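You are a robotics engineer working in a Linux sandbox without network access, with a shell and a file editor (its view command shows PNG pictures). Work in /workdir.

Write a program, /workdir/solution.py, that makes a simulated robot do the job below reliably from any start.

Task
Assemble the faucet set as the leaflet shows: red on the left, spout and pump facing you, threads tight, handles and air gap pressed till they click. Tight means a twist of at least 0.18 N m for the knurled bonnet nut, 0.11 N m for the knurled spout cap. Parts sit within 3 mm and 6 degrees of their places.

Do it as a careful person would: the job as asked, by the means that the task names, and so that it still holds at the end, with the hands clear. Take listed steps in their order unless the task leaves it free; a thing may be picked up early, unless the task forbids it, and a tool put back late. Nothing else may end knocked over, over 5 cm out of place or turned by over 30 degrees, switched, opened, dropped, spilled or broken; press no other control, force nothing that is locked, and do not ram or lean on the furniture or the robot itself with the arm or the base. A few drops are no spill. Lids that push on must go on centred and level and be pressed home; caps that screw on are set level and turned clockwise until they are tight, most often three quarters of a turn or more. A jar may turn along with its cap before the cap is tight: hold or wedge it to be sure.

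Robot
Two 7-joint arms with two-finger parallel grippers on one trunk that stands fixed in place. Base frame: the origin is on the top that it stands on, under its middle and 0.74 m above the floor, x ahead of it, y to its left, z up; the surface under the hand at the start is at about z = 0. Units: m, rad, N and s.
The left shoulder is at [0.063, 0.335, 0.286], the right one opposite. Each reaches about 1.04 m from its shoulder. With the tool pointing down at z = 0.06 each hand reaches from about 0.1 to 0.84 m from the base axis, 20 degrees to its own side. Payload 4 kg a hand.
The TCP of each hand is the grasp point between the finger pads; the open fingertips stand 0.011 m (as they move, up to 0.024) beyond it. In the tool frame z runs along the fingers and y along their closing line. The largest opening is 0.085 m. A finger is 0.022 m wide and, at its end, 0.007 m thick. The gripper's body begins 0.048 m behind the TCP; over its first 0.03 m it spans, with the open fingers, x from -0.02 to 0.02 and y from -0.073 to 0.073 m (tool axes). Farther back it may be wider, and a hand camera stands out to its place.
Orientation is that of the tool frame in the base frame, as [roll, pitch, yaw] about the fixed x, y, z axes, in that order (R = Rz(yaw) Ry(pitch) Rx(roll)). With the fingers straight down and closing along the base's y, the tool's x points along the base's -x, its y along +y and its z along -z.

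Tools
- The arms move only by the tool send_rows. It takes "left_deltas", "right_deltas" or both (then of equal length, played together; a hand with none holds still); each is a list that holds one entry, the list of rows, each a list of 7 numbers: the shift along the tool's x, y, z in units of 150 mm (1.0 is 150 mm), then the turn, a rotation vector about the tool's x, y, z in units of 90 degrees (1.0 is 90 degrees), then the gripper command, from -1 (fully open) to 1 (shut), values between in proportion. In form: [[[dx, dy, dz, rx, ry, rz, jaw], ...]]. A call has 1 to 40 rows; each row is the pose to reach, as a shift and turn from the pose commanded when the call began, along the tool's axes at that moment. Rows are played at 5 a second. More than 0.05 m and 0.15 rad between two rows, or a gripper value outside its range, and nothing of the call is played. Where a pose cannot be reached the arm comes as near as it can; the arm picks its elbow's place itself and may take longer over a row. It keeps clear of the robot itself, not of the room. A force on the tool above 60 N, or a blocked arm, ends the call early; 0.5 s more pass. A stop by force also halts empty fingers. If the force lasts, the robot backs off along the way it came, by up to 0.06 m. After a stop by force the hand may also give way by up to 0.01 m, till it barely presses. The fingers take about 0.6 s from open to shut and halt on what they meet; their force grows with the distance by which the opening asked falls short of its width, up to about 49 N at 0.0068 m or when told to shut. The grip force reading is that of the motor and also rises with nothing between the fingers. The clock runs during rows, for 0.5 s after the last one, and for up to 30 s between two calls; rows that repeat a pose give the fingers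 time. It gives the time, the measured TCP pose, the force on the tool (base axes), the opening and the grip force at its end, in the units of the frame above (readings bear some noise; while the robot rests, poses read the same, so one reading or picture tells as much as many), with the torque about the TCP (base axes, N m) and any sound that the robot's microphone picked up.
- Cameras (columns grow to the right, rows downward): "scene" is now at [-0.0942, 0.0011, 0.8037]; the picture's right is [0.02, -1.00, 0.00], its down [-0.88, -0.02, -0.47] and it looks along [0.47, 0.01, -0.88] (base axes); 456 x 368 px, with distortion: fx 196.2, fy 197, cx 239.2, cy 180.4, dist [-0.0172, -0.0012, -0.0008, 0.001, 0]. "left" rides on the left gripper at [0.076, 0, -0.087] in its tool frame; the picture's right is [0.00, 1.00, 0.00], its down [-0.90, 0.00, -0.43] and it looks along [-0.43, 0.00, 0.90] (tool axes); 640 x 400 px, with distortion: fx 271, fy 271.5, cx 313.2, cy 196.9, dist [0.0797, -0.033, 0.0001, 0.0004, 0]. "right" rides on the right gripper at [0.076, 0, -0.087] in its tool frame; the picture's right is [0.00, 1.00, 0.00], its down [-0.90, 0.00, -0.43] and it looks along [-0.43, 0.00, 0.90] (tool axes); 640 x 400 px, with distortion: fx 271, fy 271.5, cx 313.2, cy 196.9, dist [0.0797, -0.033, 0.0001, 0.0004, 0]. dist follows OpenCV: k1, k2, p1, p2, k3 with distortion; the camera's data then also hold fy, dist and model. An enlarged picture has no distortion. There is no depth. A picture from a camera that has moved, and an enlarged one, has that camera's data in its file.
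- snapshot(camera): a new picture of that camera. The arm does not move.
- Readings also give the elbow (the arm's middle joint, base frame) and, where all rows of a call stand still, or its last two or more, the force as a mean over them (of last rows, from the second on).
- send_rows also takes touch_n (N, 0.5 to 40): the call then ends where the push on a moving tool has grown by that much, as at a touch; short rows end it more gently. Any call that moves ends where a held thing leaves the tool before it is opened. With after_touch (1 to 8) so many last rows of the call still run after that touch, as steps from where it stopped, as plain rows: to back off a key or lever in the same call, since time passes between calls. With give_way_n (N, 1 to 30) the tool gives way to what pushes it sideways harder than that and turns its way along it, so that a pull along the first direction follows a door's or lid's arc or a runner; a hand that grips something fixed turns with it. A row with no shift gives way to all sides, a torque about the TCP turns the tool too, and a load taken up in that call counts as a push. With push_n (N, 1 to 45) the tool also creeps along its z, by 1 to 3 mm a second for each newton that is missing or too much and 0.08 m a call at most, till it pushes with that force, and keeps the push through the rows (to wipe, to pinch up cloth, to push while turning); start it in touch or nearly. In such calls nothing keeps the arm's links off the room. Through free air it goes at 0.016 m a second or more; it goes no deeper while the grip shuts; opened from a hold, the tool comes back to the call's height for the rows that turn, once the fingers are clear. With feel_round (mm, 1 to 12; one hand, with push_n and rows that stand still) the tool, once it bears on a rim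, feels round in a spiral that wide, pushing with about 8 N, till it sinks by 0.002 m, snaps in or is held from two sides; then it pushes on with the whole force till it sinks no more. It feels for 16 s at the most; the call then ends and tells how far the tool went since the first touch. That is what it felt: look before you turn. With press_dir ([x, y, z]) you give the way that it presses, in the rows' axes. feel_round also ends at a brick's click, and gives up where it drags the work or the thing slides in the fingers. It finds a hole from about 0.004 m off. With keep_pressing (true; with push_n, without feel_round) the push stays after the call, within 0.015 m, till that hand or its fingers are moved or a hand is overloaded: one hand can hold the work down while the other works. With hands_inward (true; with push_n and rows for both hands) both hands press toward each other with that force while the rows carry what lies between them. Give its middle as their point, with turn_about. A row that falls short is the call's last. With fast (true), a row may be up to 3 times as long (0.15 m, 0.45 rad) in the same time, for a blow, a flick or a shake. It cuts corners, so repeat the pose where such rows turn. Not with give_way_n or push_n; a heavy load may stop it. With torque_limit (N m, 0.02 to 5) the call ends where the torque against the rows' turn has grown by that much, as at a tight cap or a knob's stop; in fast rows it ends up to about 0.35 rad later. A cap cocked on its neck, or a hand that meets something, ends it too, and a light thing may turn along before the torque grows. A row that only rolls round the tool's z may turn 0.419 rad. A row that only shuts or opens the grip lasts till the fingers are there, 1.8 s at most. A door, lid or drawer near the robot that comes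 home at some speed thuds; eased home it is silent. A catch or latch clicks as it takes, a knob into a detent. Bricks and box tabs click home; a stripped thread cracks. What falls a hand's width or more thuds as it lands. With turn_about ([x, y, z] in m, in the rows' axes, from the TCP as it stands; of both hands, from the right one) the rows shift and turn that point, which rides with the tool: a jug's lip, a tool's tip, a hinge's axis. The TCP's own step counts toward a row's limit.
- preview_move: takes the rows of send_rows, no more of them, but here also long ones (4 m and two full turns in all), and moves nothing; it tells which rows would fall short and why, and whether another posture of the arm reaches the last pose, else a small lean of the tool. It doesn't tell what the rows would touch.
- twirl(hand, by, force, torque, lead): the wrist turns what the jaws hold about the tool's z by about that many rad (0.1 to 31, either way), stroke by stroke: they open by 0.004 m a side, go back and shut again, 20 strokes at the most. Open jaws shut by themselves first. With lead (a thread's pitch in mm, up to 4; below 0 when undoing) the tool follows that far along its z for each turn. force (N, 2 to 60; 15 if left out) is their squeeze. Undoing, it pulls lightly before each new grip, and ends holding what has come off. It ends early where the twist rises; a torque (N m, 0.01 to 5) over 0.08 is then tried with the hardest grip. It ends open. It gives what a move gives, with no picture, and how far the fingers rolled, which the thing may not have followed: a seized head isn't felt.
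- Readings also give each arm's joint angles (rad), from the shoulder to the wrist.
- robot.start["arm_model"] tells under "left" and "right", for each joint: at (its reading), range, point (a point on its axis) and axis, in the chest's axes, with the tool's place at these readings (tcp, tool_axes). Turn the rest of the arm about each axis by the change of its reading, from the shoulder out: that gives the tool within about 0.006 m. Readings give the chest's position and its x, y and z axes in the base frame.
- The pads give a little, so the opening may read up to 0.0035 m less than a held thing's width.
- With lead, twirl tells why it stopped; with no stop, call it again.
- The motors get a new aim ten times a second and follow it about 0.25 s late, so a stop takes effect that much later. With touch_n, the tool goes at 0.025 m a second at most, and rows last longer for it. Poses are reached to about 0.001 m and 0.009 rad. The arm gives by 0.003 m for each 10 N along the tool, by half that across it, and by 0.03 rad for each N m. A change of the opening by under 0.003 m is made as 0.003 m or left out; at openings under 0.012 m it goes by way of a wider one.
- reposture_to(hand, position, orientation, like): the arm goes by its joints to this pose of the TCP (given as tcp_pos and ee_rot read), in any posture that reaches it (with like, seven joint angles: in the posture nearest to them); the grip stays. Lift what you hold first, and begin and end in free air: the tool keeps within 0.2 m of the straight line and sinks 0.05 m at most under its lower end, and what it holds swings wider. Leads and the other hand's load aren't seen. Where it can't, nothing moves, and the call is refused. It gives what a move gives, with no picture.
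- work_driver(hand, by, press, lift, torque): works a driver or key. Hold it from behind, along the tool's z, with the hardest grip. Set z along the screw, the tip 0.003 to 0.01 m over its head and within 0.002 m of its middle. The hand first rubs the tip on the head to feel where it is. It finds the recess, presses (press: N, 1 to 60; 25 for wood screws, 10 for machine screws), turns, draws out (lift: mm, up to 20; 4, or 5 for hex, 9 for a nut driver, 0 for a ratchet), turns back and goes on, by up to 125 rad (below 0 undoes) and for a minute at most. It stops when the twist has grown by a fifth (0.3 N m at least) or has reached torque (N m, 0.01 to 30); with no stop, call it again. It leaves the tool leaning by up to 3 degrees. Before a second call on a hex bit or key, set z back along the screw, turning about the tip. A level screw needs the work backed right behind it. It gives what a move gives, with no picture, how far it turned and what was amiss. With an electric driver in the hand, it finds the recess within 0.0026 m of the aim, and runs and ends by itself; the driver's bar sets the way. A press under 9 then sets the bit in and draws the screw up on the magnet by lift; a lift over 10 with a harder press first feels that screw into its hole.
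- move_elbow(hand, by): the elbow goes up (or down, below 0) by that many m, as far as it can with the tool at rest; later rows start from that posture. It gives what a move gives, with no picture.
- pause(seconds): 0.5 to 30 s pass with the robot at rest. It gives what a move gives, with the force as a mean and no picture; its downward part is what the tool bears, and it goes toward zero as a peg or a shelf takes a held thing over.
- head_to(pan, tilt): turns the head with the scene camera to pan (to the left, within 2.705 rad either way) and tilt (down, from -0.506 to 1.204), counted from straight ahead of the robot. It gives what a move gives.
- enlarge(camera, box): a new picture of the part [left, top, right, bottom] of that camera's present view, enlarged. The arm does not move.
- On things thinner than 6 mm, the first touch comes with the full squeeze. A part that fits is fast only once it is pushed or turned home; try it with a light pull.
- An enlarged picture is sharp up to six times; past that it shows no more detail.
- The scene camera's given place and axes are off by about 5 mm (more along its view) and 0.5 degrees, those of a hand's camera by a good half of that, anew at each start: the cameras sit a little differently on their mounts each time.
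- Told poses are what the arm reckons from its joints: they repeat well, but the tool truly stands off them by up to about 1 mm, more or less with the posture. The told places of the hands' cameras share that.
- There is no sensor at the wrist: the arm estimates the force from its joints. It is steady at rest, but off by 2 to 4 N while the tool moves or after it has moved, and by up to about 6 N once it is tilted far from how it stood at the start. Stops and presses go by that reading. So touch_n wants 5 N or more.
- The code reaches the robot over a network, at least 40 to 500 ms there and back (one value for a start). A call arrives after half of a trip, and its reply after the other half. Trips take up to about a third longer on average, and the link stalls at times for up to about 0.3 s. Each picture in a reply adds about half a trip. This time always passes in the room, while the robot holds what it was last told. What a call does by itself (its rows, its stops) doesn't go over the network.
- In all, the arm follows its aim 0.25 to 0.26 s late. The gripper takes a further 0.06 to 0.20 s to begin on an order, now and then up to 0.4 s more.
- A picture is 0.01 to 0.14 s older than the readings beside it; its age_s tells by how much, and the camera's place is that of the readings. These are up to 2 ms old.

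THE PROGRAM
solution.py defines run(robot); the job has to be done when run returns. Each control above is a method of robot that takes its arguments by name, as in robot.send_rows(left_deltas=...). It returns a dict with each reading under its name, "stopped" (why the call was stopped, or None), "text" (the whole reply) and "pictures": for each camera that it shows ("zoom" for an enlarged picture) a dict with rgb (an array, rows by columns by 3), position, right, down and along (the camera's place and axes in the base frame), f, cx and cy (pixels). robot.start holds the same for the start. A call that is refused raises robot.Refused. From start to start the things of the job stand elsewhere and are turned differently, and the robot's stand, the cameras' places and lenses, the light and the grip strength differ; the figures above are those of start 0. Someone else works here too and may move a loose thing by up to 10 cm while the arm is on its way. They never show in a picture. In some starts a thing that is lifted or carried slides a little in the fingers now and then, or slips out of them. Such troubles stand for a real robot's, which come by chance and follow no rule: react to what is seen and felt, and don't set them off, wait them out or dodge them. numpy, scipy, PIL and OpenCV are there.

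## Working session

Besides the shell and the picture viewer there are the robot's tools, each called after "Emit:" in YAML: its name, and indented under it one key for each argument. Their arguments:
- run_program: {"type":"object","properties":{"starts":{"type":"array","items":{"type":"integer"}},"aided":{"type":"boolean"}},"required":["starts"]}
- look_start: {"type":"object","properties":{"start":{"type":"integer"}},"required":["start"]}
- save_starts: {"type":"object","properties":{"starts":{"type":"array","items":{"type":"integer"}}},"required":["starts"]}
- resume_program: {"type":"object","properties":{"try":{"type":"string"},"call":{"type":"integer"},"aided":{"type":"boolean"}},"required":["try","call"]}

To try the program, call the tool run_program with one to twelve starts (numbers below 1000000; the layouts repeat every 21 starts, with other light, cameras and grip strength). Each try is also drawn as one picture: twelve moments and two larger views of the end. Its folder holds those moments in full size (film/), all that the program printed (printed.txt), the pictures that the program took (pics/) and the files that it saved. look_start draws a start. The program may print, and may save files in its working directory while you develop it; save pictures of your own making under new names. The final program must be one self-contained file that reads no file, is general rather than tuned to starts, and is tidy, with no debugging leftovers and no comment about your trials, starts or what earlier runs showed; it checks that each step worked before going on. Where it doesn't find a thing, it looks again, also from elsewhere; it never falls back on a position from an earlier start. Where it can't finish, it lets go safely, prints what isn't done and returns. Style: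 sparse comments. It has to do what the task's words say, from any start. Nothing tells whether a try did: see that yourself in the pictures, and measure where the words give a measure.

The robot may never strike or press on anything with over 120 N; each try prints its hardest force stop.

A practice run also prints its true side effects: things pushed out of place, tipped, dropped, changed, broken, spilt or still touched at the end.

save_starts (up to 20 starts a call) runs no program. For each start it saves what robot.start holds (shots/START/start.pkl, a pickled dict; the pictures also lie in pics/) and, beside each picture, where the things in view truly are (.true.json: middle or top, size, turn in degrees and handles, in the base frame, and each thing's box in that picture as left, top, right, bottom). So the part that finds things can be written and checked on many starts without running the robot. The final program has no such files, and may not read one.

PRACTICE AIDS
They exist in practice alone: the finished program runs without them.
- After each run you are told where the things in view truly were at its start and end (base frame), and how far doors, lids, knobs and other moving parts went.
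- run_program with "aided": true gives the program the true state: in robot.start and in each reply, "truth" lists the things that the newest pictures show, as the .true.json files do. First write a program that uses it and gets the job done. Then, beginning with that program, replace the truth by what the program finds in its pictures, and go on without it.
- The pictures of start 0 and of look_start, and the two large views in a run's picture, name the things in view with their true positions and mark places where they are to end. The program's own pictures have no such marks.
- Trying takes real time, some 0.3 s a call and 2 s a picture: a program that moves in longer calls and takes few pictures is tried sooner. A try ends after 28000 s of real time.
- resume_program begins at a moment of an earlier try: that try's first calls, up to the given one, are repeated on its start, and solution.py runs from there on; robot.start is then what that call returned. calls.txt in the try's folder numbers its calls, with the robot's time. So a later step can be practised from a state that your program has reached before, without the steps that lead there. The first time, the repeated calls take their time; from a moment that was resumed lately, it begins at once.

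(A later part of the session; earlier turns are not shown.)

```bash
cd /workdir && cat src/30_vision.py src/40_arm.py
```

```text
# ---------------------------------------------------------------- vision

def ramp(x, zero, one):
    return np.clip((x - zero) / (one - zero), 0, 1)


def tones(rgb):
    """Lightness, warmth and greenness, on a log scale."""
    r, g, b = cv2.split(np.log(cv2.GaussianBlur(rgb.astype(np.float32), (0, 0), 0.9) + 6))
    return np.dstack([(r + g + b) / 3, r - b, g - (r + b) / 2])


def eye_of(picture):
    return pose(picture['position'], np.column_stack([picture[k] for k in ('right', 'down', 'along')]))


def bench_tone(picture):
    """The warmth and greenness of the bench: the commonest among the warmer pixels."""
    tone = tones(picture['rgb'])[::3, ::3, 1:].reshape(-1, 2)
    tone = tone[tone[:, 0] > np.percentile(tone[:, 0], 90) - 0.2]
    return np.median(tone, axis=0)


def sample(image, uv):
    return cv2.remap(image, uv.astype(np.float32), None, cv2.INTER_LINEAR, borderMode=cv2.BORDER_REPLICATE)


class View:
    """An undistorted picture with its camera's pose."""

    def __init__(self, picture, eye, wood):
        self.eye, self.f, self.centre = eye, picture['f'], np.array([picture['cx'], picture['cy']])
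        self.tones = tones(picture['rgb'])
        self.size = np.array(self.tones.shape[1::-1])
        tone = self.tones[..., 1:] - wood
        bench = (np.abs(tone) < (0.15, 0.035)).all(2)
        if bench.mean() > 0.15:
            tone -= np.median(tone[bench], axis=0)
        warm, green = tone[..., 0], tone[..., 1]
        self.colours = {GREEN: ramp(green, 0.1, 0.25) * ramp(warm, 0.0, -0.2), BLUE: ramp(warm, -0.7, -0.95),
                        RED: ramp(green, -0.12, -0.25) * ramp(warm, -0.1, 0.1),
                        BRASS: ramp(warm + 3 * green, 0.28, 0.5) * ramp(warm, 0.0, 0.15)}
        vivid = np.max(list(self.colours.values()), axis=0)
        self.colours[GREY] = ramp(warm + 1.5 * green, -0.12, -0.26) * (1 - vivid)
        self.colours[WOOD] = 1 - np.maximum(vivid, self.colours[GREY])
        self.front = self.depths([])

    def project(self, points):
        p = apply(inv(self.eye), points)
        z = np.maximum(p[..., 2], 0.01)
        return self.centre + self.f * p[..., :2] / z[..., None], z

    def pixels(self, points):
        """Rows and columns of the points, their depths, and which are in the picture."""
        uv, z = self.project(points)
        at = np.clip(np.round(uv), 0, self.size - 1).astype(int)
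        return (at[..., 1], at[..., 0]), z, ((uv > 1) & (uv < self.size - 2)).all(-1) & (z > 0.02)

    def depths(self, things):
        """The depth picture of some shapes at their poses."""
        front = np.full(self.size[::-1], 9, np.float32)
        for shape, T in things:
            if not self.pixels(apply(T, shape.hull(0.01)))[2].any():
                continue
            (v, u), z, inside = self.pixels(apply(T, shape.skin[:, :3]))
            if inside.any():
                layer = np.full_like(front, 9)
                np.minimum.at(layer, (v[inside], u[inside]), z[inside].astype(np.float32))
                k = 2 * int(0.6 * shape.step * MM * self.f / np.percentile(z[inside], 10) + 0.7) + 1
                front = np.minimum(front, cv2.erode(layer, np.ones((k, k), np.uint8)))
        return front

    def sees(self, points, front, slack=0.002):
        at, z, inside = self.pixels(points)
        return inside & (z < front[at] + slack)

    def edges(self, shape, T, front):
        """The shape's visible edge points, with their normals in the picture."""
        eye = apply(inv(T), self.eye[:3, 3])
        skin, fold = shape.skin, shape.creases
        ray = skin[:, :3] - eye
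        rim = np.abs((skin[:, 3:6] * ray).sum(1)) < np.abs((skin[:, 6:9] * ray).sum(1))
        fold = fold[np.minimum(*[(fold[:, i:i + 3] * (fold[:, :3] - eye)).sum(1) for i in (3, 6)]) < 0]
        points = apply(T, np.vstack([skin[rim, :3], fold[:, :3]]))
        out = unit(np.vstack([skin[rim, 3:6], fold[:, 3:6] + fold[:, 6:9]])) @ T[:3, :3].T
        along = unit(np.vstack([np.cross(skin[rim, 3:6], skin[rim, 6:9]), np.cross(fold[:, 3:6], fold[:, 6:9])]))
        lift = shape.step * MM + 1.5 * np.linalg.norm(eye) / self.f
        seen = self.sees(points + out * lift, front) & self.sees(points, self.front)
        points, along = points[seen], along[seen] @ T[:3, :3].T
        uv = self.project(points)[0]
        normals = unit(self.project(points + along * 1e-4)[0] - uv)[:, ::-1] * [1, -1]
        cell = max(2.0, 1.2 * MM * self.f / np.linalg.norm(eye))
        keep = np.unique(np.round(uv / cell) @ [1, 4096], return_index=True)[1]
        keep = keep[::len(keep) // 600 + 1]
        return points[keep], normals[keep]

    def profiles(self, points, normals, half):
        """How much of an edge there is along each normal, every half pixel."""
        line = self.project(points)[0][:, None] + np.arange(-half - 2, half + 2.1, 0.5)[:, None] * normals[:, None]
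        side = normals[:, None, ::-1] * [1, -1]
        tone = sum(sample(self.tones, line + k * side) for k in (-1.5, 0, 1.5)) / 3
        slope = np.linalg.norm((tone[:, 2:] - tone[:, :-2]) * [1, 1, 2], axis=2)[:, 3:-3]
        return slope / (slope + 0.02 + np.median(slope, axis=1, keepdims=True))

    def pulls(self, points, normals):
        """How a shift of each point moves it along its normal, in pixels for a metre."""
        uv, z = self.project(points)
        local = np.column_stack([normals, -(normals * (uv - self.centre)).sum(1) / self.f])
        return (local * self.f / z[:, None]) @ self.eye[:3, :3].T


def levers(points, pulls, frame):
    return np.hstack([pulls @ frame[:3, :3], np.cross(points - frame[:3, 3], pulls) @ frame[:3, :3]])


def twist(values):
    return pose(values[:3]) @ turn(values[3:6])


def consensus(profiles, slopes, mean):
    """The step, in units of its spread, that puts the most points on edges."""
    rng, middle = np.random.default_rng(0), profiles.shape[1] // 2
    rows, step, spread = np.arange(len(profiles)), np.zeros_like(mean), np.eye(len(mean))
    for _ in range(6):
        tries = rng.multivariate_normal(step, spread, 500)
        moves = 2 * tries @ slopes.T
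        soft = ndimage.maximum_filter1d(profiles ** 2, 2 * int(0.25 * np.median(moves.std(0))) + 1, axis=1)
        at = np.clip(np.round(moves).astype(int) + middle, 0, 2 * middle)
        merit = soft[rows, at].mean(1) - 0.002 * ((tries - mean) ** 2).sum(1)
        best = tries[np.argsort(-merit)[:30]]
        step, spread = best.mean(0), np.cov(best.T) + 0.1 * spread
    return step


def nearest_edges(profiles, expected):
    """The offset and strength of the edge nearest to each expected offset, in pixels."""
    left, mid, right = profiles[:, :-2], profiles[:, 1:-1], profiles[:, 2:]
    offsets = (np.arange(mid.shape[1]) - mid.shape[1] // 2 + (right - left) / (4 * mid - 2 * left - 2 * right + 1e-6)) / 2
    peak = (mid >= left) & (mid > right) & (mid > 0.25)
    best = np.argmin(np.where(peak, np.abs(offsets - expected[:, None]) / (mid + 0.01), np.inf), axis=1)
    rows = np.arange(len(best))
    return np.where(peak, offsets, 99)[rows, best], mid[rows, best]


def polish(profiles, slopes, mean, slack):
    step = np.zeros_like(mean)
    for factor in (2, 1.5, 1, 1, 1):
        expected = slopes @ step
        offsets, strength = nearest_edges(profiles, expected)
        weights = 0.1 * (strength / slack / (1 + ((offsets - expected) / (factor * slack)) ** 2)) ** 2
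        step = np.linalg.solve(slopes.T @ (slopes * weights[:, None]) + np.eye(len(step)),
                               slopes.T @ (weights * offsets) + mean)
    return step


def align(observe, spread, rounds=(1, 0.4, 0, 0)):
    """Finds the values for which the edges that observe(values) gives lie on the pictures' edges."""
    values = np.zeros(len(spread))
    for share in rounds:
        seen = [s for s in observe(values) if len(s[1])]
        if sum(len(s[1]) for s in seen) < 10:
            break
        slopes = np.vstack([s[3] for s in seen]) * spread * (share or 1)
        half = int(np.clip(2.5 * np.median(np.linalg.norm(slopes, axis=1)), 6, 60)) if share else 8
        profiles = np.vstack([view.profiles(points, normals, half) for view, points, normals, _ in seen])
        if share:
            values += consensus(profiles, slopes, -values / spread / share) * spread * share
        else:
            slack = np.concatenate([0.6 + 0.15 * MM * s[0].f / s[0].project(s[1])[1] for s in seen])
            values += polish(profiles, slopes, -values / spread, slack) * spread
    return values


def spreads(*values):
    """Spreads along and about x, y and z, from millimetres and degrees."""
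    return np.array(values, float) * np.repeat([MM, DEG], 3)


def fit(views, things, spread, frame, **options):
    """The small motion that makes the things fit the pictures; its spread is in the frame's axes."""
    def motion(values):
        return frame @ twist(values) @ inv(frame)

    def observe(values):
        moved = [(shape, motion(values) @ T) for shape, T in things]
        for view in views:
            front = view.depths(moved)
            for shape, T in moved:
                points, normals = view.edges(shape, T, front)
                yield view, points, normals, levers(points, view.pulls(points, normals), frame @ pose(values[:3]))

    return motion(align(observe, spread, **options))


def settle(views, shape, T, spread, frame=None, **options):
    frame = pose(apply(T, shape.hull().mean(0))) if frame is None else frame
    return fit(views, [(shape, T)], spread, frame, **options) @ T


def likeness(view, shape, T):
    """How well edges and colours bear the shape out at T, and how much of it is in sight."""
    own = view.depths([(shape, T)])
    skin = shape.skin[::len(shape.skin) // 2500 + 1]
    points, normals = apply(T, skin[:, :3]), skin[:, 3:6] @ T[:3, :3].T
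    ray = unit(points - view.eye[:3, 3])
    facing = -(normals * ray).sum(1)
    at, z, inside = view.pixels(points)
    bare = (facing > 0.1) & (~inside | (z < own[at] + 0.004))
    seen = bare & inside & (z < view.front[at] + 0.002)
    edges = view.edges(shape, T, own)
    if len(edges[0]) < 10 or not seen.any():
        return 0.0, 0.0, 0.0
    offsets, strength = nearest_edges(view.profiles(*edges, 8), np.zeros(len(edges[0])))
    slack = 0.8 + 0.3 * MM * view.f / z.mean()
    edge = np.mean(ramp(strength, 0.2, 0.45) * ramp(np.abs(offsets), 1.6 * slack, 0.8 * slack))
    mirrors_sky = (ray + 2 * facing[:, None] * normals)[:, 2] > 0.45
    finish = np.where((skin[:, 9] == CHROME) & mirrors_sky, GREY, skin[:, 9])
    shares = [np.average(colour[at][here], weights=facing[here]) for k, colour in view.colours.items()
              if (here := seen & (finish == k)).sum() > 6]
    return edge, np.prod(shares) ** (1 / len(shares)) if shares else 0.7, facing[seen].sum() / facing[bare].sum()


PLAN_CELL = 0.002


def stencil(shape, T):
    """Groups of points, as seen from above, that should and should not show a colour."""
    points, up = apply(T, shape.skin[:, :3]), shape.skin[:, 3:6] @ T[2, :3]
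    order = np.argsort(-points[:, 2])
    cells = np.round(points[order, :2] / PLAN_CELL).astype(int)
    corner = cells.min(0) - 6
    free = np.ones(cells.max(0) - corner + 7, bool)
    free[tuple((cells - corner).T)] = False
    top = order[np.unique(cells @ [1, 4096], return_index=True)[1]]
    top = top[(up[top] > 0.8) | (shape.skin[top, 9] != CHROME)]
    points, finish = points[top], np.where(shape.skin[top, 9] == CHROME, GREY, shape.skin[top, 9]).astype(int)
    away = ndimage.distance_transform_edt(free)
    ring = (np.argwhere((away > 1.9) & (away < 4)) + corner) * PLAN_CELL
    ring = np.column_stack([ring, points[cKDTree(points[:, :2]).query(ring)[1], 2]])
    rng = np.random.default_rng(0)
    groups = [(k, True, points[finish == k]) for k in np.unique(finish) if (finish == k).sum() > 5]
    groups.append((np.bincount(finish).argmax(), False, ring))
    return [(k, wanted, rng.permutation(p)[:int(np.clip(len(p) / 6, 20, 70))]) for k, wanted, p in groups]


class Plan:
    """The colours of a view, laid out on the bench for any height."""

    def __init__(self, view, middle, half):
        self.view, self.layers, self.pad = view, {}, 120
        self.count = (2 * np.array(half) / PLAN_CELL).astype(int)
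        self.corner = np.array(middle[:2]) - half
        axes = [c + PLAN_CELL * np.arange(-self.pad, n + self.pad) for c, n in zip(self.corner, self.count)]
        self.grid = np.stack(np.meshgrid(*axes, 0, indexing='ij'), -1)[:, :, 0].astype(np.float32)

    def layer(self, finish, level):
        if level not in self.layers:
            at, z, inside = self.view.pixels(self.grid + EZ * level * 0.008)
            self.layers[level] = at, inside & (z < self.view.front[at] + 0.012)
        if (finish, level) not in self.layers:
            at, seen = self.layers[level]
            self.layers[finish, level] = np.where(seen, self.view.colours[finish][at], np.float32(0.25))
        return self.layers[finish, level]

    def search(self, shape, T, yaws, count):
        """The likeliest poses that T takes by a turn about the vertical and a shift."""
        groups, best, which = stencil(shape, T), np.zeros(self.count), np.zeros(self.count)
        for yaw in yaws:
            score = np.ones(self.count, np.float32)
            for finish, wanted, points in groups:
                total = np.zeros(self.count, np.float32)
                cells = np.round(apply(turn(EZ, yaw), points) / (PLAN_CELL, PLAN_CELL, 0.008)).astype(int)
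                for i, j, level in cells + (self.pad, self.pad, 0):
                    total += self.layer(finish, level)[i:i + self.count[0], j:j + self.count[1]]
                total /= len(points)
                score *= total ** (1 / (len(groups) - 1)) if wanted else np.maximum(1 - total, 0)
            which[score > best] = yaw
            best = np.maximum(best, score)
        peaks = np.argwhere((best == ndimage.maximum_filter(best, 11)) & (best > 0.3))
        peaks = peaks[np.argsort(-best[tuple(peaks.T)])][:count]
        return [(best[i, j], shift(*self.corner + (i * PLAN_CELL, j * PLAN_CELL)) @ turn(EZ, which[i, j]) @ T)
                for i, j in peaks]


# ---------------------------------------------------------------- arms

OPEN = 0.085


def spin(axis, angles):
    return Rotation.from_rotvec(np.multiply.outer(angles, axis)).as_matrix()


def zyz(R):
    """Both sets of z-y-z angles of each rotation."""
    a = np.stack([np.arctan2(R[:, 1, 2], R[:, 0, 2]), np.arccos(np.clip(R[:, 2, 2], -1, 1)),
                  np.arctan2(R[:, 2, 1], -R[:, 2, 0])], -1)
    return a, wrap(a * [1, -1, 1] + [np.pi, 0, np.pi])


class Linkage:
    """The arm as a ball joint, a hinge and a ball joint."""
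    SWIVELS = np.linspace(-1.2, 1.2, 13) + 0.01

    def __init__(self, model, chest):
        T, points, axes = pose(), [], []
        for point, axis, at in zip(model['point'], model['axis'], model['at']):
            points.append(apply(T, point))
            axes.append(T[:3, :3] @ axis)
            T = T @ about(point, turn(axis, -at))
        self.signs = np.sign(np.sum(axes, 1))
        self.shoulder = np.array([*points[0][:2], points[1][2]]) + chest
        self.lengths = np.diff([points[1][2], points[3][2], points[5][2], apply(T, model['tcp'])[2]])
        self.flange = T[:3, :3] @ np.transpose(model['tool_axes'])
        self.low, self.high = np.transpose(model['range'])

    def forward(self, q):
        """The tool's pose, and the places of shoulder, elbow and wrist."""
        R, points = np.eye(3), [self.shoulder]
        for i, angle in enumerate(q * self.signs):
            R = R @ turn(EY if i % 2 else EZ, angle)[:3, :3]
            if i % 2:
                points.append(points[-1] + R[:, 2] * self.lengths[i // 2])
        return pose(points[3], R @ self.flange), np.array(points[:3])

    def inverse(self, T, near=None, pull=0.1):
        """The easiest posture for a pose and its strain, or None."""
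        upper, fore, hand = self.lengths
        reach = T[:3, 3] - hand * T[:3, 2] - self.shoulder
        d = np.linalg.norm(reach)
        bend = np.arccos(np.clip((d * d - upper ** 2 - fore ** 2) / (2 * upper * fore), -1, 1))
        if not 0.3 < bend < self.high[3] - 0.06:
            return None, np.inf
        u = reach / d
        up = unit(EZ - u[2] * u)
        along = (d * d + upper ** 2 - fore ** 2) / (2 * d)
        out = np.outer(np.cos(self.SWIVELS), up) + np.outer(np.sin(self.SWIVELS), np.cross(u, up))
        z = (along * u + np.sqrt(upper ** 2 - along ** 2) * out) / upper
        y = np.cross(out, u)
        arm = np.stack([np.cross(y, z), y, z], -1)
        wrist = zyz((arm @ turn(EY, bend)[:3, :3]).transpose(0, 2, 1) @ T[:3, :3] @ self.flange.T)[0]
        q = np.vstack([np.column_stack([s, np.full(len(s), bend), wrist]) for s in zyz(arm)]) * self.signs
        room = np.minimum(q - self.low, self.high - q)
        strain = 4 * (np.maximum(0.5 - room, 0) ** 2).sum(1) + np.tile(self.SWIVELS ** 2, 2)
        strain += 0.1 * q[:, 2] ** 2 + 4 * np.maximum(0.5 - q[:, 5], 0) ** 2
        strain[np.delete(room, 3, 1).min(1) < 0.08] = np.inf
        best = np.argmin(strain if near is None else strain + pull * ((q - near) ** 2).sum(1))
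        return (q[best], strain[best]) if np.isfinite(strain[best]) else (None, np.inf)


class Arm:
    def __init__(self, cell, name):
        start = cell.robot.start
        self.cell, self.name, self.side = cell, name, 1 if name == 'left' else -1
        self.links = Linkage(start['arm_model'][name], np.array(start['chest position']))
        self.aim, self.opening = self.pose, OPEN
        self.camera = inv(self.pose) @ eye_of(start['pictures'][name])
        self.deck = None        # the deck's pose by this arm's own reckoning
        self.load = None        # the part in the fingers
        self.held = pose()      # its pose in the tool's frame

    def read(self, key):
        return np.array(self.cell.reading[f'{self.name}_{key}'])

    @property
    def pose(self):
        return pose(self.read('tcp_pos'), Rotation.from_euler('xyz', self.read('ee_rot')).as_matrix())

    @property
    def joints(self):
        return self.read('joint angles')

    @property
    def width(self):
        return float(self.read('grip_width'))

    def call(self, name, aim=None, **arguments):
        """Makes a call that moves the arm; tells whether it ran to its end."""
        reply = self.cell.call(name, **arguments)
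        short = reply['stopped'] or 'out of reach' in reply['text']
        self.aim = self.pose if short or aim is None else aim
        if self.load and ('left the tool' in reply['text'] or self.width < 0.003):
            raise Lost('it slipped out of the fingers')
        return not short

    def play(self, poses, **options):
        jaw = float(np.clip(1 - 2 * self.opening / OPEN, -1, 1))
        for i in range(0, len(poses), 40):
            some = poses[i:i + 40]
            steps = [inv(self.aim) @ T for T in some]
            rows = [[*map(float, D[:3, 3] / 0.15), *map(float, rotvec(D) / (np.pi / 2)), jaw] for D in steps]
            aim = None if 'push_n' in options else some[-1]
            if not self.call('send_rows', aim, **{self.name + '_deltas': [rows]}, **options):
                return False
        return True

    def line(self, *goals, step=0.04, swing=0.14, **options):
        poses, here = [], self.aim
        for goal in goals:
            far, angle = gap(here, goal)
            count = max(1, int(np.ceil(max(far / step, angle / swing))))
            poses += [blend(here, goal, (i + 1) / count) for i in range(count)]
            here = goal
        return self.play(poses, **options)

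    def go(self, *goals, **options):
        if not self.line(*goals, **options):
            raise Trouble('the hand could not get there')

    def feel(self, goal, step=0.003, force=7):
        """Moves slowly toward the goal; tells whether it got there without a touch."""
        return self.line(goal, step=step, swing=0.03, touch_n=force)

    def push(self, force, rows=10, **options):
        self.play([self.aim] * rows, push_n=force, press_dir=(-self.aim[2, :3]).tolist(), **options)

    def jaws(self, opening):
        self.opening = opening
        self.play([self.aim])
        return self.width

    def jump(self, T, q):
        return self.call('reposture_to', T, hand=self.name, position=T[:3, 3].tolist(), like=q.tolist(),
                         orientation=Rotation.from_matrix(T[:3, :3]).as_euler('xyz').tolist())


class Cell:
    """The robot with its latest readings and its cameras."""

    def __init__(self, robot):
        self.robot, self.reading, self.clicks = robot, dict(robot.start), 0
        self.arms = [Arm(self, 'left'), Arm(self, 'right')]
        self.lenses = robot.start['pictures']
        self.wood = {name: bench_tone(picture) for name, picture in self.lenses.items()}
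        self.mounts = {name: pose() for name in self.lenses}

    def call(self, name, **arguments):
        reply = getattr(self.robot, name)(**arguments)
        self.reading.update(reply)
        self.clicks += 'snap' in reply['text']
        return reply

    def photograph(self, camera, eye, points):
        """An enlarged picture of the points, as far as the camera at eye has them in its field."""
        lens = self.lenses[camera]
        size = np.array(lens['rgb'].shape[1::-1])
        p = apply(inv(eye), points)
        uv = np.clip((lens['cx'], lens['cy']) + lens['f'] * p[:, :2] / np.maximum(p[:, 2:], 0.02), 0, size)
        half = size / 2 * np.clip(((np.ptp(uv, axis=0) + 12) / size).max(), 0.2, 1)
        middle = np.clip((uv.min(0) + uv.max(0)) / 2, half, size - half)
        box = np.round([*(middle - half), *(middle + half)]).astype(int).tolist()
        picture = self.call('enlarge', camera=camera, box=box)['pictures']['zoom']
        return View(picture, eye_of(picture) @ self.mounts[camera], self.wood[camera])
```

```bash
cd /workdir && cat src/50_bench.py src/60_worker.py
```

```text
# ---------------------------------------------------------------- the bench and plans on it

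CELL, CORNER, CELLS = 0.002, np.array([-0.2, -1.0]), (600, 1000)
BACK = shift(z=-0.035)      # the last of the way to a part runs along the fingers


def cells(points):
    at = np.clip(((points[..., :2] - CORNER) / CELL).astype(int), 0, np.array(CELLS) - 1)
    return at[..., 0], at[..., 1]


def disc(radius):
    return cv2.getStructuringElement(cv2.MORPH_ELLIPSE, (2 * round(radius / CELL) + 1,) * 2)


class Relief:
    """The height of everything on the bench, also widened by several margins."""
    MARGINS = (0.002, 0.004, 0.008, 0.014, 0.024)
    PRICES = (np.inf, 6, 2.5, 0.8, 0.25, 0)

    def __init__(self, top, points):
        self.top = top.copy()
        np.maximum.at(self.top, cells(points), points[:, 2].astype(np.float32))
        self.layers = [cv2.dilate(self.top, disc(margin)) for margin in self.MARGINS]

    def sunk(self, points, level):
        return (self.layers[level][cells(points)] - points[:, 2]).max()

    def price(self, points):
        at = cells(points)
        return self.PRICES[sum((layer[at] + 0.001 < points[:, 2]).all() for layer in self.layers)]


@dataclasses.dataclass
class Stance:
    """A tool pose to work at, with the pose and posture to come from."""
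    cost: float = np.inf
    tool: np.ndarray = None
    hover: np.ndarray = None
    posture: np.ndarray = None
    opening: float = OPEN
    slide: np.ndarray = None


@dataclasses.dataclass
class Move:
    arm: Arm
    grip: Grip
    take: Stance
    put: Stance
    seats: bool

    @property
    def cost(self):
        return self.grip.cost + self.take.cost + self.put.cost


def cheapest(options):
    return min(options, key=lambda option: option.cost, default=Stance())


class Bench:
    def __init__(self, arms):
        self.arms, self.parts, self.pose = arms, catalogue(), None
        self.valve, self.deck, self.jig = valve_shape(), deck_shape(), jig_shape()
        axes = [c + CELL * (np.arange(n) + 0.5) for c, n in zip(CORNER, CELLS)]
        self.grid = np.stack(np.meshgrid(*axes, 0, indexing='ij'), -1)[:, :, 0].astype(np.float32)
        self.bare, self.cluttered = np.zeros((2, *CELLS), bool)
        self.columns = np.zeros(CELLS, np.float32)
        for foot, radius in [(np.zeros(3), 0.055)] + [(arm.links.shoulder, 0.065) for arm in arms]:
            self.columns[np.linalg.norm(self.grid[..., :2] - foot[:2], axis=2) < radius] = 0.36

    def place(self, part, deck=None):
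        deck = self.pose if deck is None else deck
        return deck @ shift(0, *np.array(part.place) * MM) @ turn(EZ, part.facing)

    def things(self, *without):
        fixed = [] if self.pose is None else [(shape, self.pose) for shape in (self.valve, self.deck, self.jig)]
        return fixed + [(p.shape, p.pose) for p in self.parts if p not in without and p.pose is not None]

    def holds(self, points, margin=0.0):
        """Whether the points are over the bench."""
        return (np.abs(apply(inv(self.pose), points)[..., :2]) < np.array([0.44, 0.64]) - margin).all(-1)

    def note(self, view):
        """Marks where the view shows bare bench, and where something that is no known thing."""
        at, _, inside = view.pixels(self.grid)
        known = np.minimum(view.front, view.depths(self.things()))
        k = 2 * int(0.004 * view.f / view.eye[2, 3]) + 1
        inside &= (cv2.erode(known, np.ones((k, k), np.uint8))[at] > 8) & self.holds(self.grid)
        wood = view.colours[WOOD][at] > 0.4
        steep = np.linalg.norm(self.grid[..., :2] - view.eye[:2, 3], axis=2) < 0.5 * view.eye[2, 3]
        self.cluttered[inside] = (~wood & (steep | ~self.bare))[inside]
        self.bare[inside] = ~self.cluttered[inside]

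    def clutter(self):
        """Heights for unknown things: a wide one is the leaflet, which leans away from the robot."""
        mask = cv2.morphologyEx(self.cluttered.astype(np.uint8), cv2.MORPH_OPEN, disc(0.006))
        mask = ndimage.binary_fill_holes(mask).astype(np.uint8)
        _, labels, stats, _ = cv2.connectedComponentsWithStats(mask)
        wide = (stats[labels, cv2.CC_STAT_WIDTH] * CELL > 0.25) & (mask > 0)
        run = np.zeros(CELLS, np.float32)
        for i in np.flatnonzero(wide.any(1)):
            run[i] = wide[i] * (CELL + ndimage.maximum_filter1d(run[i - 1], 2 * (i % 2) + 1))
        return np.where(wide, np.minimum(0.02 + 2.3 * run, 0.29), mask * 0.08).astype(np.float32)

    def relief(self, without=None):
        points = [apply(T, shape.skin[:, :3]) for shape, T in self.things(without)]
        return Relief(np.maximum(self.columns, self.clutter()), np.vstack(points + [-EZ]))

    def stance(self, arm, relief, T, width, rise, gaps=(0.0035,)):
        """What it costs the arm to come down from rise above T and work there."""
        if T[2, 2] > 0.05:
            return Stance()
        options = []
        for room in gaps:
            hand = hand_points(opening := min(width + 2 * room, OPEN))
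            price = relief.price(np.vstack([apply(T, hand), apply(T @ BACK, hand)]))
            options.append((price + 300 * (gaps[0] - room), opening))
        price, opening = min(options)
        q, strain = arm.links.inverse(T) if price < np.inf else (None, 0)
        if q is None:
            return Stance()
        forearm = np.linspace(*arm.links.forward(q)[1][1:], 8)[:, None] + circle(1, 1) * 0.035 - EZ * 0.05
        if relief.sunk(forearm.reshape(-1, 3), -1) > 0:
            return Stance()
        inward = unit((arm.links.shoulder - T[:3, 3]) * [1, 1, 0])
        for nearer in (0, 0.04):
            hover = pose(inward * nearer + EZ * (rise - 0.035 * abs(T[2, 2]))) @ T @ BACK
            above, more = arm.links.inverse(hover, q, 1.0)
            if above is not None and np.abs(above - q).max() < 1.0:
                cost = price + (strain + more) / 2 + 50 * nearer + 0.6 * np.arccos(-T[2, 2]) ** 2
                return Stance(cost + 20 * max(np.linalg.norm(T[:3, 3] - arm.links.shoulder) - 0.68, 0),
                              T, hover, above, opening)
        return Stance()

    def slides(self, part, relief):
        """The shifts, shortest first, after which the part can be lifted clear of the deck."""
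        points = apply(part.pose, part.shape.hull(0.005))

        def under(points):
            p = np.abs(apply(inv(self.pose), points))
            return (p[..., 0] < 0.066) & (p[..., 1] < 0.226) & (p[..., 2] < 0.064)

        if not under(points).any():
            return [np.zeros(3)]
        found = []
        for way in circle(1, 0.39):
            steps = np.outer(np.arange(0.01, 0.16, 0.005), way)
            paths = points + steps[:, None] + EZ * 0.004
            blocked = under(paths).any(1)
            if not blocked[-1]:
                count = np.argmin(blocked) + 2
                path = paths[:count][~under(paths[:count])]
                inward = np.diff(under(paths[:count]).sum(1)).max(initial=0) > 3
                if not inward and relief.sunk(path, 0) < 0:
                    found.append(steps[:count][-1])
        return sorted(found, key=np.linalg.norm)

    def take(self, arm, relief, part, grip, slides):
        best = cheapest(self.stance(arm, relief, part.pose @ S @ grip.tool, grip.width, 0.14, (0.007, 0.0035))
                        for S in part.twins)
        for slide in slides if best.cost < np.inf else ():
            if relief.price(apply(pose(slide) @ best.tool, hand_points(grip.width))) < np.inf:
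                return dataclasses.replace(best, slide=slide)
        return Stance()

    def seatings(self, part, relief, deck):
        """The poses in which the part may go on, each with the price of turning it afterwards."""
        place = self.place(part, deck)
        found = [(0, place @ S) for S in part.twins]
        for yaw in np.arange(-120, 121, 30) * DEG if part.order == 1 else ():
            points = apply(place @ turn(EZ, yaw), part.shape.hull())
            points = points[np.linalg.norm(points[:, :2] - place[:2, 3], axis=1) > 0.03]
            if yaw and relief.sunk(points, 2) < 0:
                found.append((2 + abs(yaw), place @ turn(EZ, yaw)))
        return found + [(price + 1, shift(z=part.sinks * MM) @ T) for price, T in found if part.sinks]

    def put(self, arm, relief, tool, width, goals, rise):
        options = [(price, self.stance(arm, relief, goal @ tool, width, rise)) for price, goal in goals]
        return cheapest(dataclasses.replace(stance, cost=stance.cost + price) for price, stance in options)

    def spots(self, part, relief, count=4):
        """Roomy places on the bench within easy reach."""
        taken = (relief.top > 0) | ~self.holds(self.grid, 0.03)
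        room = np.minimum(cv2.distanceTransform((~taken).astype(np.uint8), cv2.DIST_L2, 5) * CELL, 0.13)
        reach = np.array([np.linalg.norm(self.grid[..., :2] - arm.links.shoulder[:2], axis=2) for arm in self.arms])
        merit = room - 0.3 * np.maximum(np.abs(reach - 0.47) - 0.14, 0).min(0) - 0.02 * reach.max(0)
        for _ in range(count):
            spot = self.grid[np.unravel_index(merit.argmax(), CELLS)].astype(float)
            merit[np.linalg.norm(self.grid - spot, axis=2) < 0.15] = -1
            yield spot

    def layings(self, part, relief):
        """Poses in which the part may be laid on the bench, each with the price of going on from it."""
        found = []
        for spot, rest in itertools.product(self.spots(part, relief), part.rests):
            T = part.resting(rest)
            T = pose(-apply(T, part.shape.hull()).mean(0) * [1, 1, 0]) @ T
            for yaw in np.arange(0, 2 * np.pi, np.pi / 4):
                goal = pose(spot) @ turn(EZ, yaw) @ T
                price = relief.price(apply(goal, part.shape.hull(0.008)) + EZ * 0.003)
                if price < 1:
                    found.append((price + 6 * lean_of(T), goal))
        return found

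    def plan(self, part, keep=None):
        """The best way to take the part to its place or, failing that, to a better one on the bench."""
        relief = self.relief(part)
        slides, best = self.slides(part, relief), None
        takes = functools.cache(lambda arm, i: self.take(arm, relief, part, part.grips[i], slides))
        for seats in (True, False):
            goals = {arm: self.seatings(part, relief, arm.deck) if seats else
                     [(price, goal @ S) for price, goal in self.layings(part, relief) for S in part.twins[::6]]
                     for arm in self.arms}
            for i, arm in itertools.product(np.argsort([grip.cost for grip in part.grips]), self.arms):
                grip = part.grips[i]
                bonus = 0.7 * (keep is not None and keep.arm is arm and keep.grip is grip)
                if (grip.seats or not seats) and grip.cost - bonus + takes(arm, i).cost < (best[0] if best else np.inf):
                    put = self.put(arm, relief, grip.tool, grip.width, goals[arm],
                                   part.entry * MM + 0.075 if seats else 0.08)
                    move = Move(arm, grip, takes(arm, i), put, seats)
                    if move.cost - bonus < (best[0] if best else np.inf):
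                        best = move.cost - bonus, move
            if best:
                return best[1]
        return None


# ---------------------------------------------------------------- moving and looking

def box_around(point, half):
    return point + np.array(list(itertools.product((-1, 1), repeat=3))) * half


class Worker:
    """Moves the hands over the bench and keeps its picture of the bench up to date."""

    def __init__(self, robot):
        self.cell = Cell(robot)
        self.arms = self.cell.arms
        self.bench = Bench(self.arms)
        self.active = None

    def travel(self, arm, T, q):
        """Follows the arc of the joints to T, lifted over whatever stands in the way."""
        if self.active not in (None, arm):
            self.park(self.active)
        self.active = arm
        relief = self.bench.relief(arm.load)
        points = hand_points(arm.width)
        if arm.load:
            points = np.vstack([points, apply(arm.held, arm.load.shape.hull())])

        def route(*postures):
            arc = [arm.links.forward(a + (b - a) * t)[0] for a, b in zip(postures, postures[1:])
                   for t in np.linspace(0, 1, int(np.abs(b - a).max() / 0.08) + 2)]
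            arc = [arm.aim] + arc[1:-1] + [T]
            lifts = [max(relief.sunk(apply(P, points), -1) + 0.02, 0) for P in arc]
            lifts = ndimage.maximum_filter1d(lifts, 3)
            return [shift(z=lift) @ P for lift, P in zip(lifts, arc)] + [T], max(lifts)

        path, lift = route(arm.joints, q)
        if lift > 0.15:
            middle = arm.links.forward((arm.joints + q) / 2)[0]
            middle[:3, 3] = 0.42, 0.5 * middle[1, 3], 0.33
            via = arm.links.inverse(middle, (arm.joints + q) / 2, 1.0)[0]
            if via is not None:
                path = min((path, lift), route(arm.joints, via, q), key=lambda option: option[1])[0]
        if not arm.line(*path, step=0.045):
            if self.cell.reading['stopped']:
                raise Trouble('the arm met something on its way')
            arm.line(shift(z=max(0.38 - arm.aim[2, 3], 0)) @ arm.aim)
            high = shift(z=max(0.38 - T[2, 3], 0)) @ T
            if not arm.jump(high, q):
                raise Trouble('the arm met something on its way')
            arm.go(T)
        if np.abs(arm.joints - q).max() > 0.35:
            arm.jump(T, q)

    def park(self, arm):
        T = shift(0.2, 0.62 * arm.side, 0.42) @ downward(0.6 * arm.side)
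        self.active = arm
        arm.opening = OPEN
        self.travel(arm, T, arm.links.inverse(T, arm.joints)[0])
        self.active = None

    def look(self, arm, points, *ignored):
        """A view of the points, knowing what hides them: the fingers, their load and other things."""
        view = self.cell.photograph(arm.name, arm.pose @ arm.camera, points)
        if arm.load:
            arm.load.pose = arm.pose @ arm.held
        view.hand = view.depths([(finger_shape(arm.width), arm.pose)])
        view.front = np.minimum(view.hand, view.depths(self.bench.things(*ignored)))
        return view

    def overlook(self, point, height, arms, yaws=range(-180, 180, 30), avoid=None):
        """Brings a camera over the point, looking down past the fingers; gives its arm."""
        relief, options = self.bench.relief(), []
        for arm, yaw, lean in itertools.product(arms, yaws, (0, 10, 20)):
            inward = unit((arm.links.shoulder - point) * [1, 1, 0])
            T = (pose(point) @ turn(np.cross(EZ, inward), lean * DEG) @ shift(z=height)
                 @ downward(yaw * DEG, -13 * DEG) @ pose(-arm.camera[:3, 3]))
            q, strain = arm.links.inverse(T, arm.joints)
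            if q is not None and relief.sunk(apply(T, hand_points(OPEN)), -1) < -0.02:
                same = avoid is not None and np.linalg.norm(T[:3, 3] - avoid) < 0.06
                options.append((strain + lean / 10 + 0.1 * np.abs(q - arm.joints).sum() + (arm is not self.active)
                                + 9 * same, arm, T, q))
        if not options:
            raise Trouble('no camera gets there')
        _, arm, T, q = min(options, key=lambda option: option[0])
        arm.opening = OPEN
        self.travel(arm, T, q)
        return arm

    def scene_view(self, pan, half):
        self.cell.call('head_to', pan=pan, tilt=1.05)
        eye = eye_of(self.cell.call('snapshot', camera='scene')['pictures']['scene'])
        middle = eye[:3, 3] - eye[:3, 2] * eye[2, 3] / eye[2, 2]
        return self.cell.photograph('scene', eye, box_around(middle, (half / 2, half, 0))), middle

    def find_deck(self):
        bench = self.bench
        whole = Shape(2)
        whole.skin = np.vstack([bench.deck.skin, bench.valve.skin[::4]])
        for pan in (0.0, 0.45, -0.45):
            view, middle = self.scene_view(pan, 0.42)
            for _, T in Plan(view, middle, (0.25, 0.4)).search(whole, pose(), np.arange(-45, 46, 3) * DEG, 2):
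                T = fit([view], [(bench.valve, T), (bench.deck, T)], spreads(6, 6, 2, 0.1, 0.1, 2), T) @ T
                edge, colour, share = likeness(view, bench.valve, T)
                if edge * colour > 0.3 and share > 0.9:
                    bench.pose = shift(*T[:2, 3]) @ turn(EZ, yaw_of(T))
                    return
        raise Trouble('the deck is not to be seen')

    def calibrate(self, arm):
        """Finds how the camera sits on the hand, and the deck's pose, from the valve seen from all sides."""
        bench, views = self.bench, []
        socket = apply(bench.pose, (0, 0.06 * arm.side, 0.118))
        for yaw, tilt, height in ((90, 0, 0.11), (0, -25, 0.16), (-90, 0, 0.11), (-170, -25, 0.16), (-45, 10, 0.2)):
            T = pose(socket) @ downward(yaw * DEG * arm.side, tilt * DEG) @ shift(z=-height)
            q = arm.links.inverse(T, arm.joints)[0]
            if q is not None:
                self.travel(arm, T, q)
                views.append(self.look(arm, apply(bench.pose, box_around((0, 0.05 * arm.side, 0.13), (0.02, 0.075, 0.04)))))
                views[-1].front = views[-1].hand
        eyes = [view.eye for view in views]

        def observe(values):
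            T = bench.pose @ twist(values)
            for view, eye in zip(views, eyes):
                view.eye = eye @ twist(values[6:])
                points, normals = view.edges(bench.valve, T, view.depths([(bench.valve, T)]))
                pulls = view.pulls(points, normals)
                yield view, points, normals, np.hstack([levers(points, pulls, T), -levers(points, pulls, view.eye)])

        spread = np.r_[spreads(6, 6, 0.4, 0.1, 0.1, 0.8), spreads(2, 2, 3, 0.3, 0.3, 0.3)]
        values = align(observe, spread, (1, 0.5, 0.25, 0.1, 0, 0))
        list(observe(values))
        deck = bench.pose @ twist(values)
        if len(views) < 3 or min(likeness(view, bench.valve, deck)[0] for view in views) < 0.4:
            raise Trouble('the valve body is not where it seemed to be')
        self.cell.mounts[arm.name] = self.cell.mounts[arm.name] @ twist(values[6:])
        arm.deck = bench.pose = shift(*deck[:3, 3]) @ turn(EZ, yaw_of(deck))

    def guesses(self, plan, part, fallen):
        """Poses of the part in the plan's view, each with its merit."""
        bases = [part.resting(rest) for rest in (part.rests if fallen or part.sinks else part.rests[:1])]
        for T in bases + part.stands:
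            yaws = part.yaws(T)
            for score, guess in plan.search(part.shape, T, yaws, 3):
                guess = settle([plan.view], part.shape, guess, spreads(3, 3, 0.5, 0.3, 0.3, 4), rounds=(1, 0))
                edge, colour, share = likeness(plan.view, part.shape, guess)
                yield edge * (score * colour * share) ** 0.5, part, guess

    def identify(self, views, parts, fallen=False):
        """Gives each of the parts the best pose that no other explains better."""
        found = []
        for view in views:
            plan = Plan(view, view.eye[:3, 3], np.full(2, 0.75 * view.eye[2, 3]))
            found += [guess for part in parts for guess in self.guesses(plan, part, fallen)]
        for merit, part, T in sorted(found, key=lambda guess: -guess[0]):
            points = apply(T, part.shape.hull(0.006))
            others = [apply(p.pose, p.shape.hull(0.006)) for p in self.bench.parts if p.pose is not None]
            if part.pose is None and merit > 0.3 and all(
                    (cKDTree(other).query(points)[0] < 0.008).mean() < 0.25 for other in others):
                part.pose = T

    def survey(self):
        bench, views = self.bench, []
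        for arm in self.arms:
            self.calibrate(arm)
            for y in (0.15, 0.43):
                point = apply(bench.pose, (0, y * arm.side, 0))
                self.overlook(point, 0.47, [arm], [90 * arm.side + d for d in (0, -10, 10)])
                views.append(self.look(arm, box_around(point, (0.27, 0.17, 0))))
        self.identify(views, bench.parts)
        for view in views:
            bench.note(view)
        for part in bench.parts:
            if part.pose is None:
                self.seek(part)
        nuts = [part for part in bench.parts if 'nut' in part.name]
        nuts[0].pose, nuts[1].pose = sorted((nut.pose for nut in nuts), key=lambda T: -T[1, 3])

    def seek(self, part, near=None):
        """Looks for the part, however it lies: first near a point, then all over the bench."""
        bench = self.bench
        part.pose = None
        points = [apply(bench.pose, (x, y, 0)) for x in (-0.2, 0.04, 0.28) for y in (-0.45, -0.15, 0.15, 0.45)]
        points.sort(key=lambda p: bench.bare[cells(box_around(p, (0.08, 0.1, 0)))].mean() if near is None
                    else np.linalg.norm(p - near))
        for point in ([] if near is None else [near * [1, 1, 0]]) + points:
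            try:
                arm = self.overlook(point, 0.42, self.arms)
            except Trouble:
                continue
            view = self.look(arm, box_around(point, (0.18, 0.18, 0)))
            self.identify([view], [p for p in bench.parts if p.pose is None], fallen=True)
            bench.note(view)
            if part.pose is not None:
                return
        raise Trouble(f'the {part.name} is nowhere to be seen')

    def spot(self, arm, part, margin):
        """Looks at the part where it was last seen and, if it is not there, in the rest of the view."""
        middle = apply(part.pose, part.shape.hull()).mean(0)
        wide = np.vstack([apply(part.pose, part.shape.hull(0.01)), box_around(middle, (margin, margin, 0))])
        view = self.look(arm, wide, part)
        T = settle([view], part.shape, part.pose, spreads(3, 3, 0.5, 1, 1, 3))
        edge, colour, share = likeness(view, part.shape, T)
        part.pose = T if edge > 0.45 and colour > 0.4 and share > 0.15 else None
        if part.pose is None and margin > 0.1:
            self.identify([view], [part], fallen=True)
        if part.pose is not None and margin > 0.1:
            self.bench.note(view)
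        if part.pose is None:
            self.seek(part, middle)

    def sight_load(self, arm):
        """Measures how the part sits in the fingers."""
        part, tool = arm.load, arm.pose
        points = apply(arm.held, part.shape.hull(0.008))
        points = points[np.abs(points[:, 0]) < 0.08]
        view = self.look(arm, apply(tool, box_around(points[:, None], 0.004).reshape(-1, 3)), part)
        best = (0, None)
        for tilt in (0, 10, -10, 25, -25, 45, -45):
            start = tool @ turn(EY, tilt * DEG) @ arm.held
            T = settle([view], part.shape, start, spreads(1.5, 0.3, 2.5, 0.5, 3, 0.5) * (2 if tilt else 1), tool)
            best = max(best, (likeness(view, part.shape, T)[0], T), key=lambda option: option[0])
            if best[0] > 0.55:
                break
        if best[0] < 0.35:
            raise Trouble('it cannot be made out in the fingers')
        arm.held = inv(tool) @ best[1]
        part.pose = best[1]

    def sight_place(self, arm, part):
        """The pose of the deck at the part's place, as the camera sees it from here."""
        bench = self.bench
        place = bench.place(part, arm.deck)
        centre = place[:3, 3] + EZ * part.entry * MM / 2
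        view = self.look(arm, box_around(centre, (0.025, 0.025, 0.015 + part.entry * MM / 2)))
        fitted = [p for p in bench.parts if p.fitted and p is not part and p.order != 2]
        things = [(bench.valve, arm.deck), (bench.deck, arm.deck)] + [(p.shape, bench.place(p, arm.deck)) for p in fitted]
        hiding = [(p.shape, p.pose) for p in bench.parts if p not in fitted and p.pose is not None]
        view.front = np.minimum(view.hand, view.depths(hiding))
        return view, fit([view], things, spreads(1, 1, 0.2, 0.02, 0.02, 0.02), pose(centre)) @ arm.deck
```

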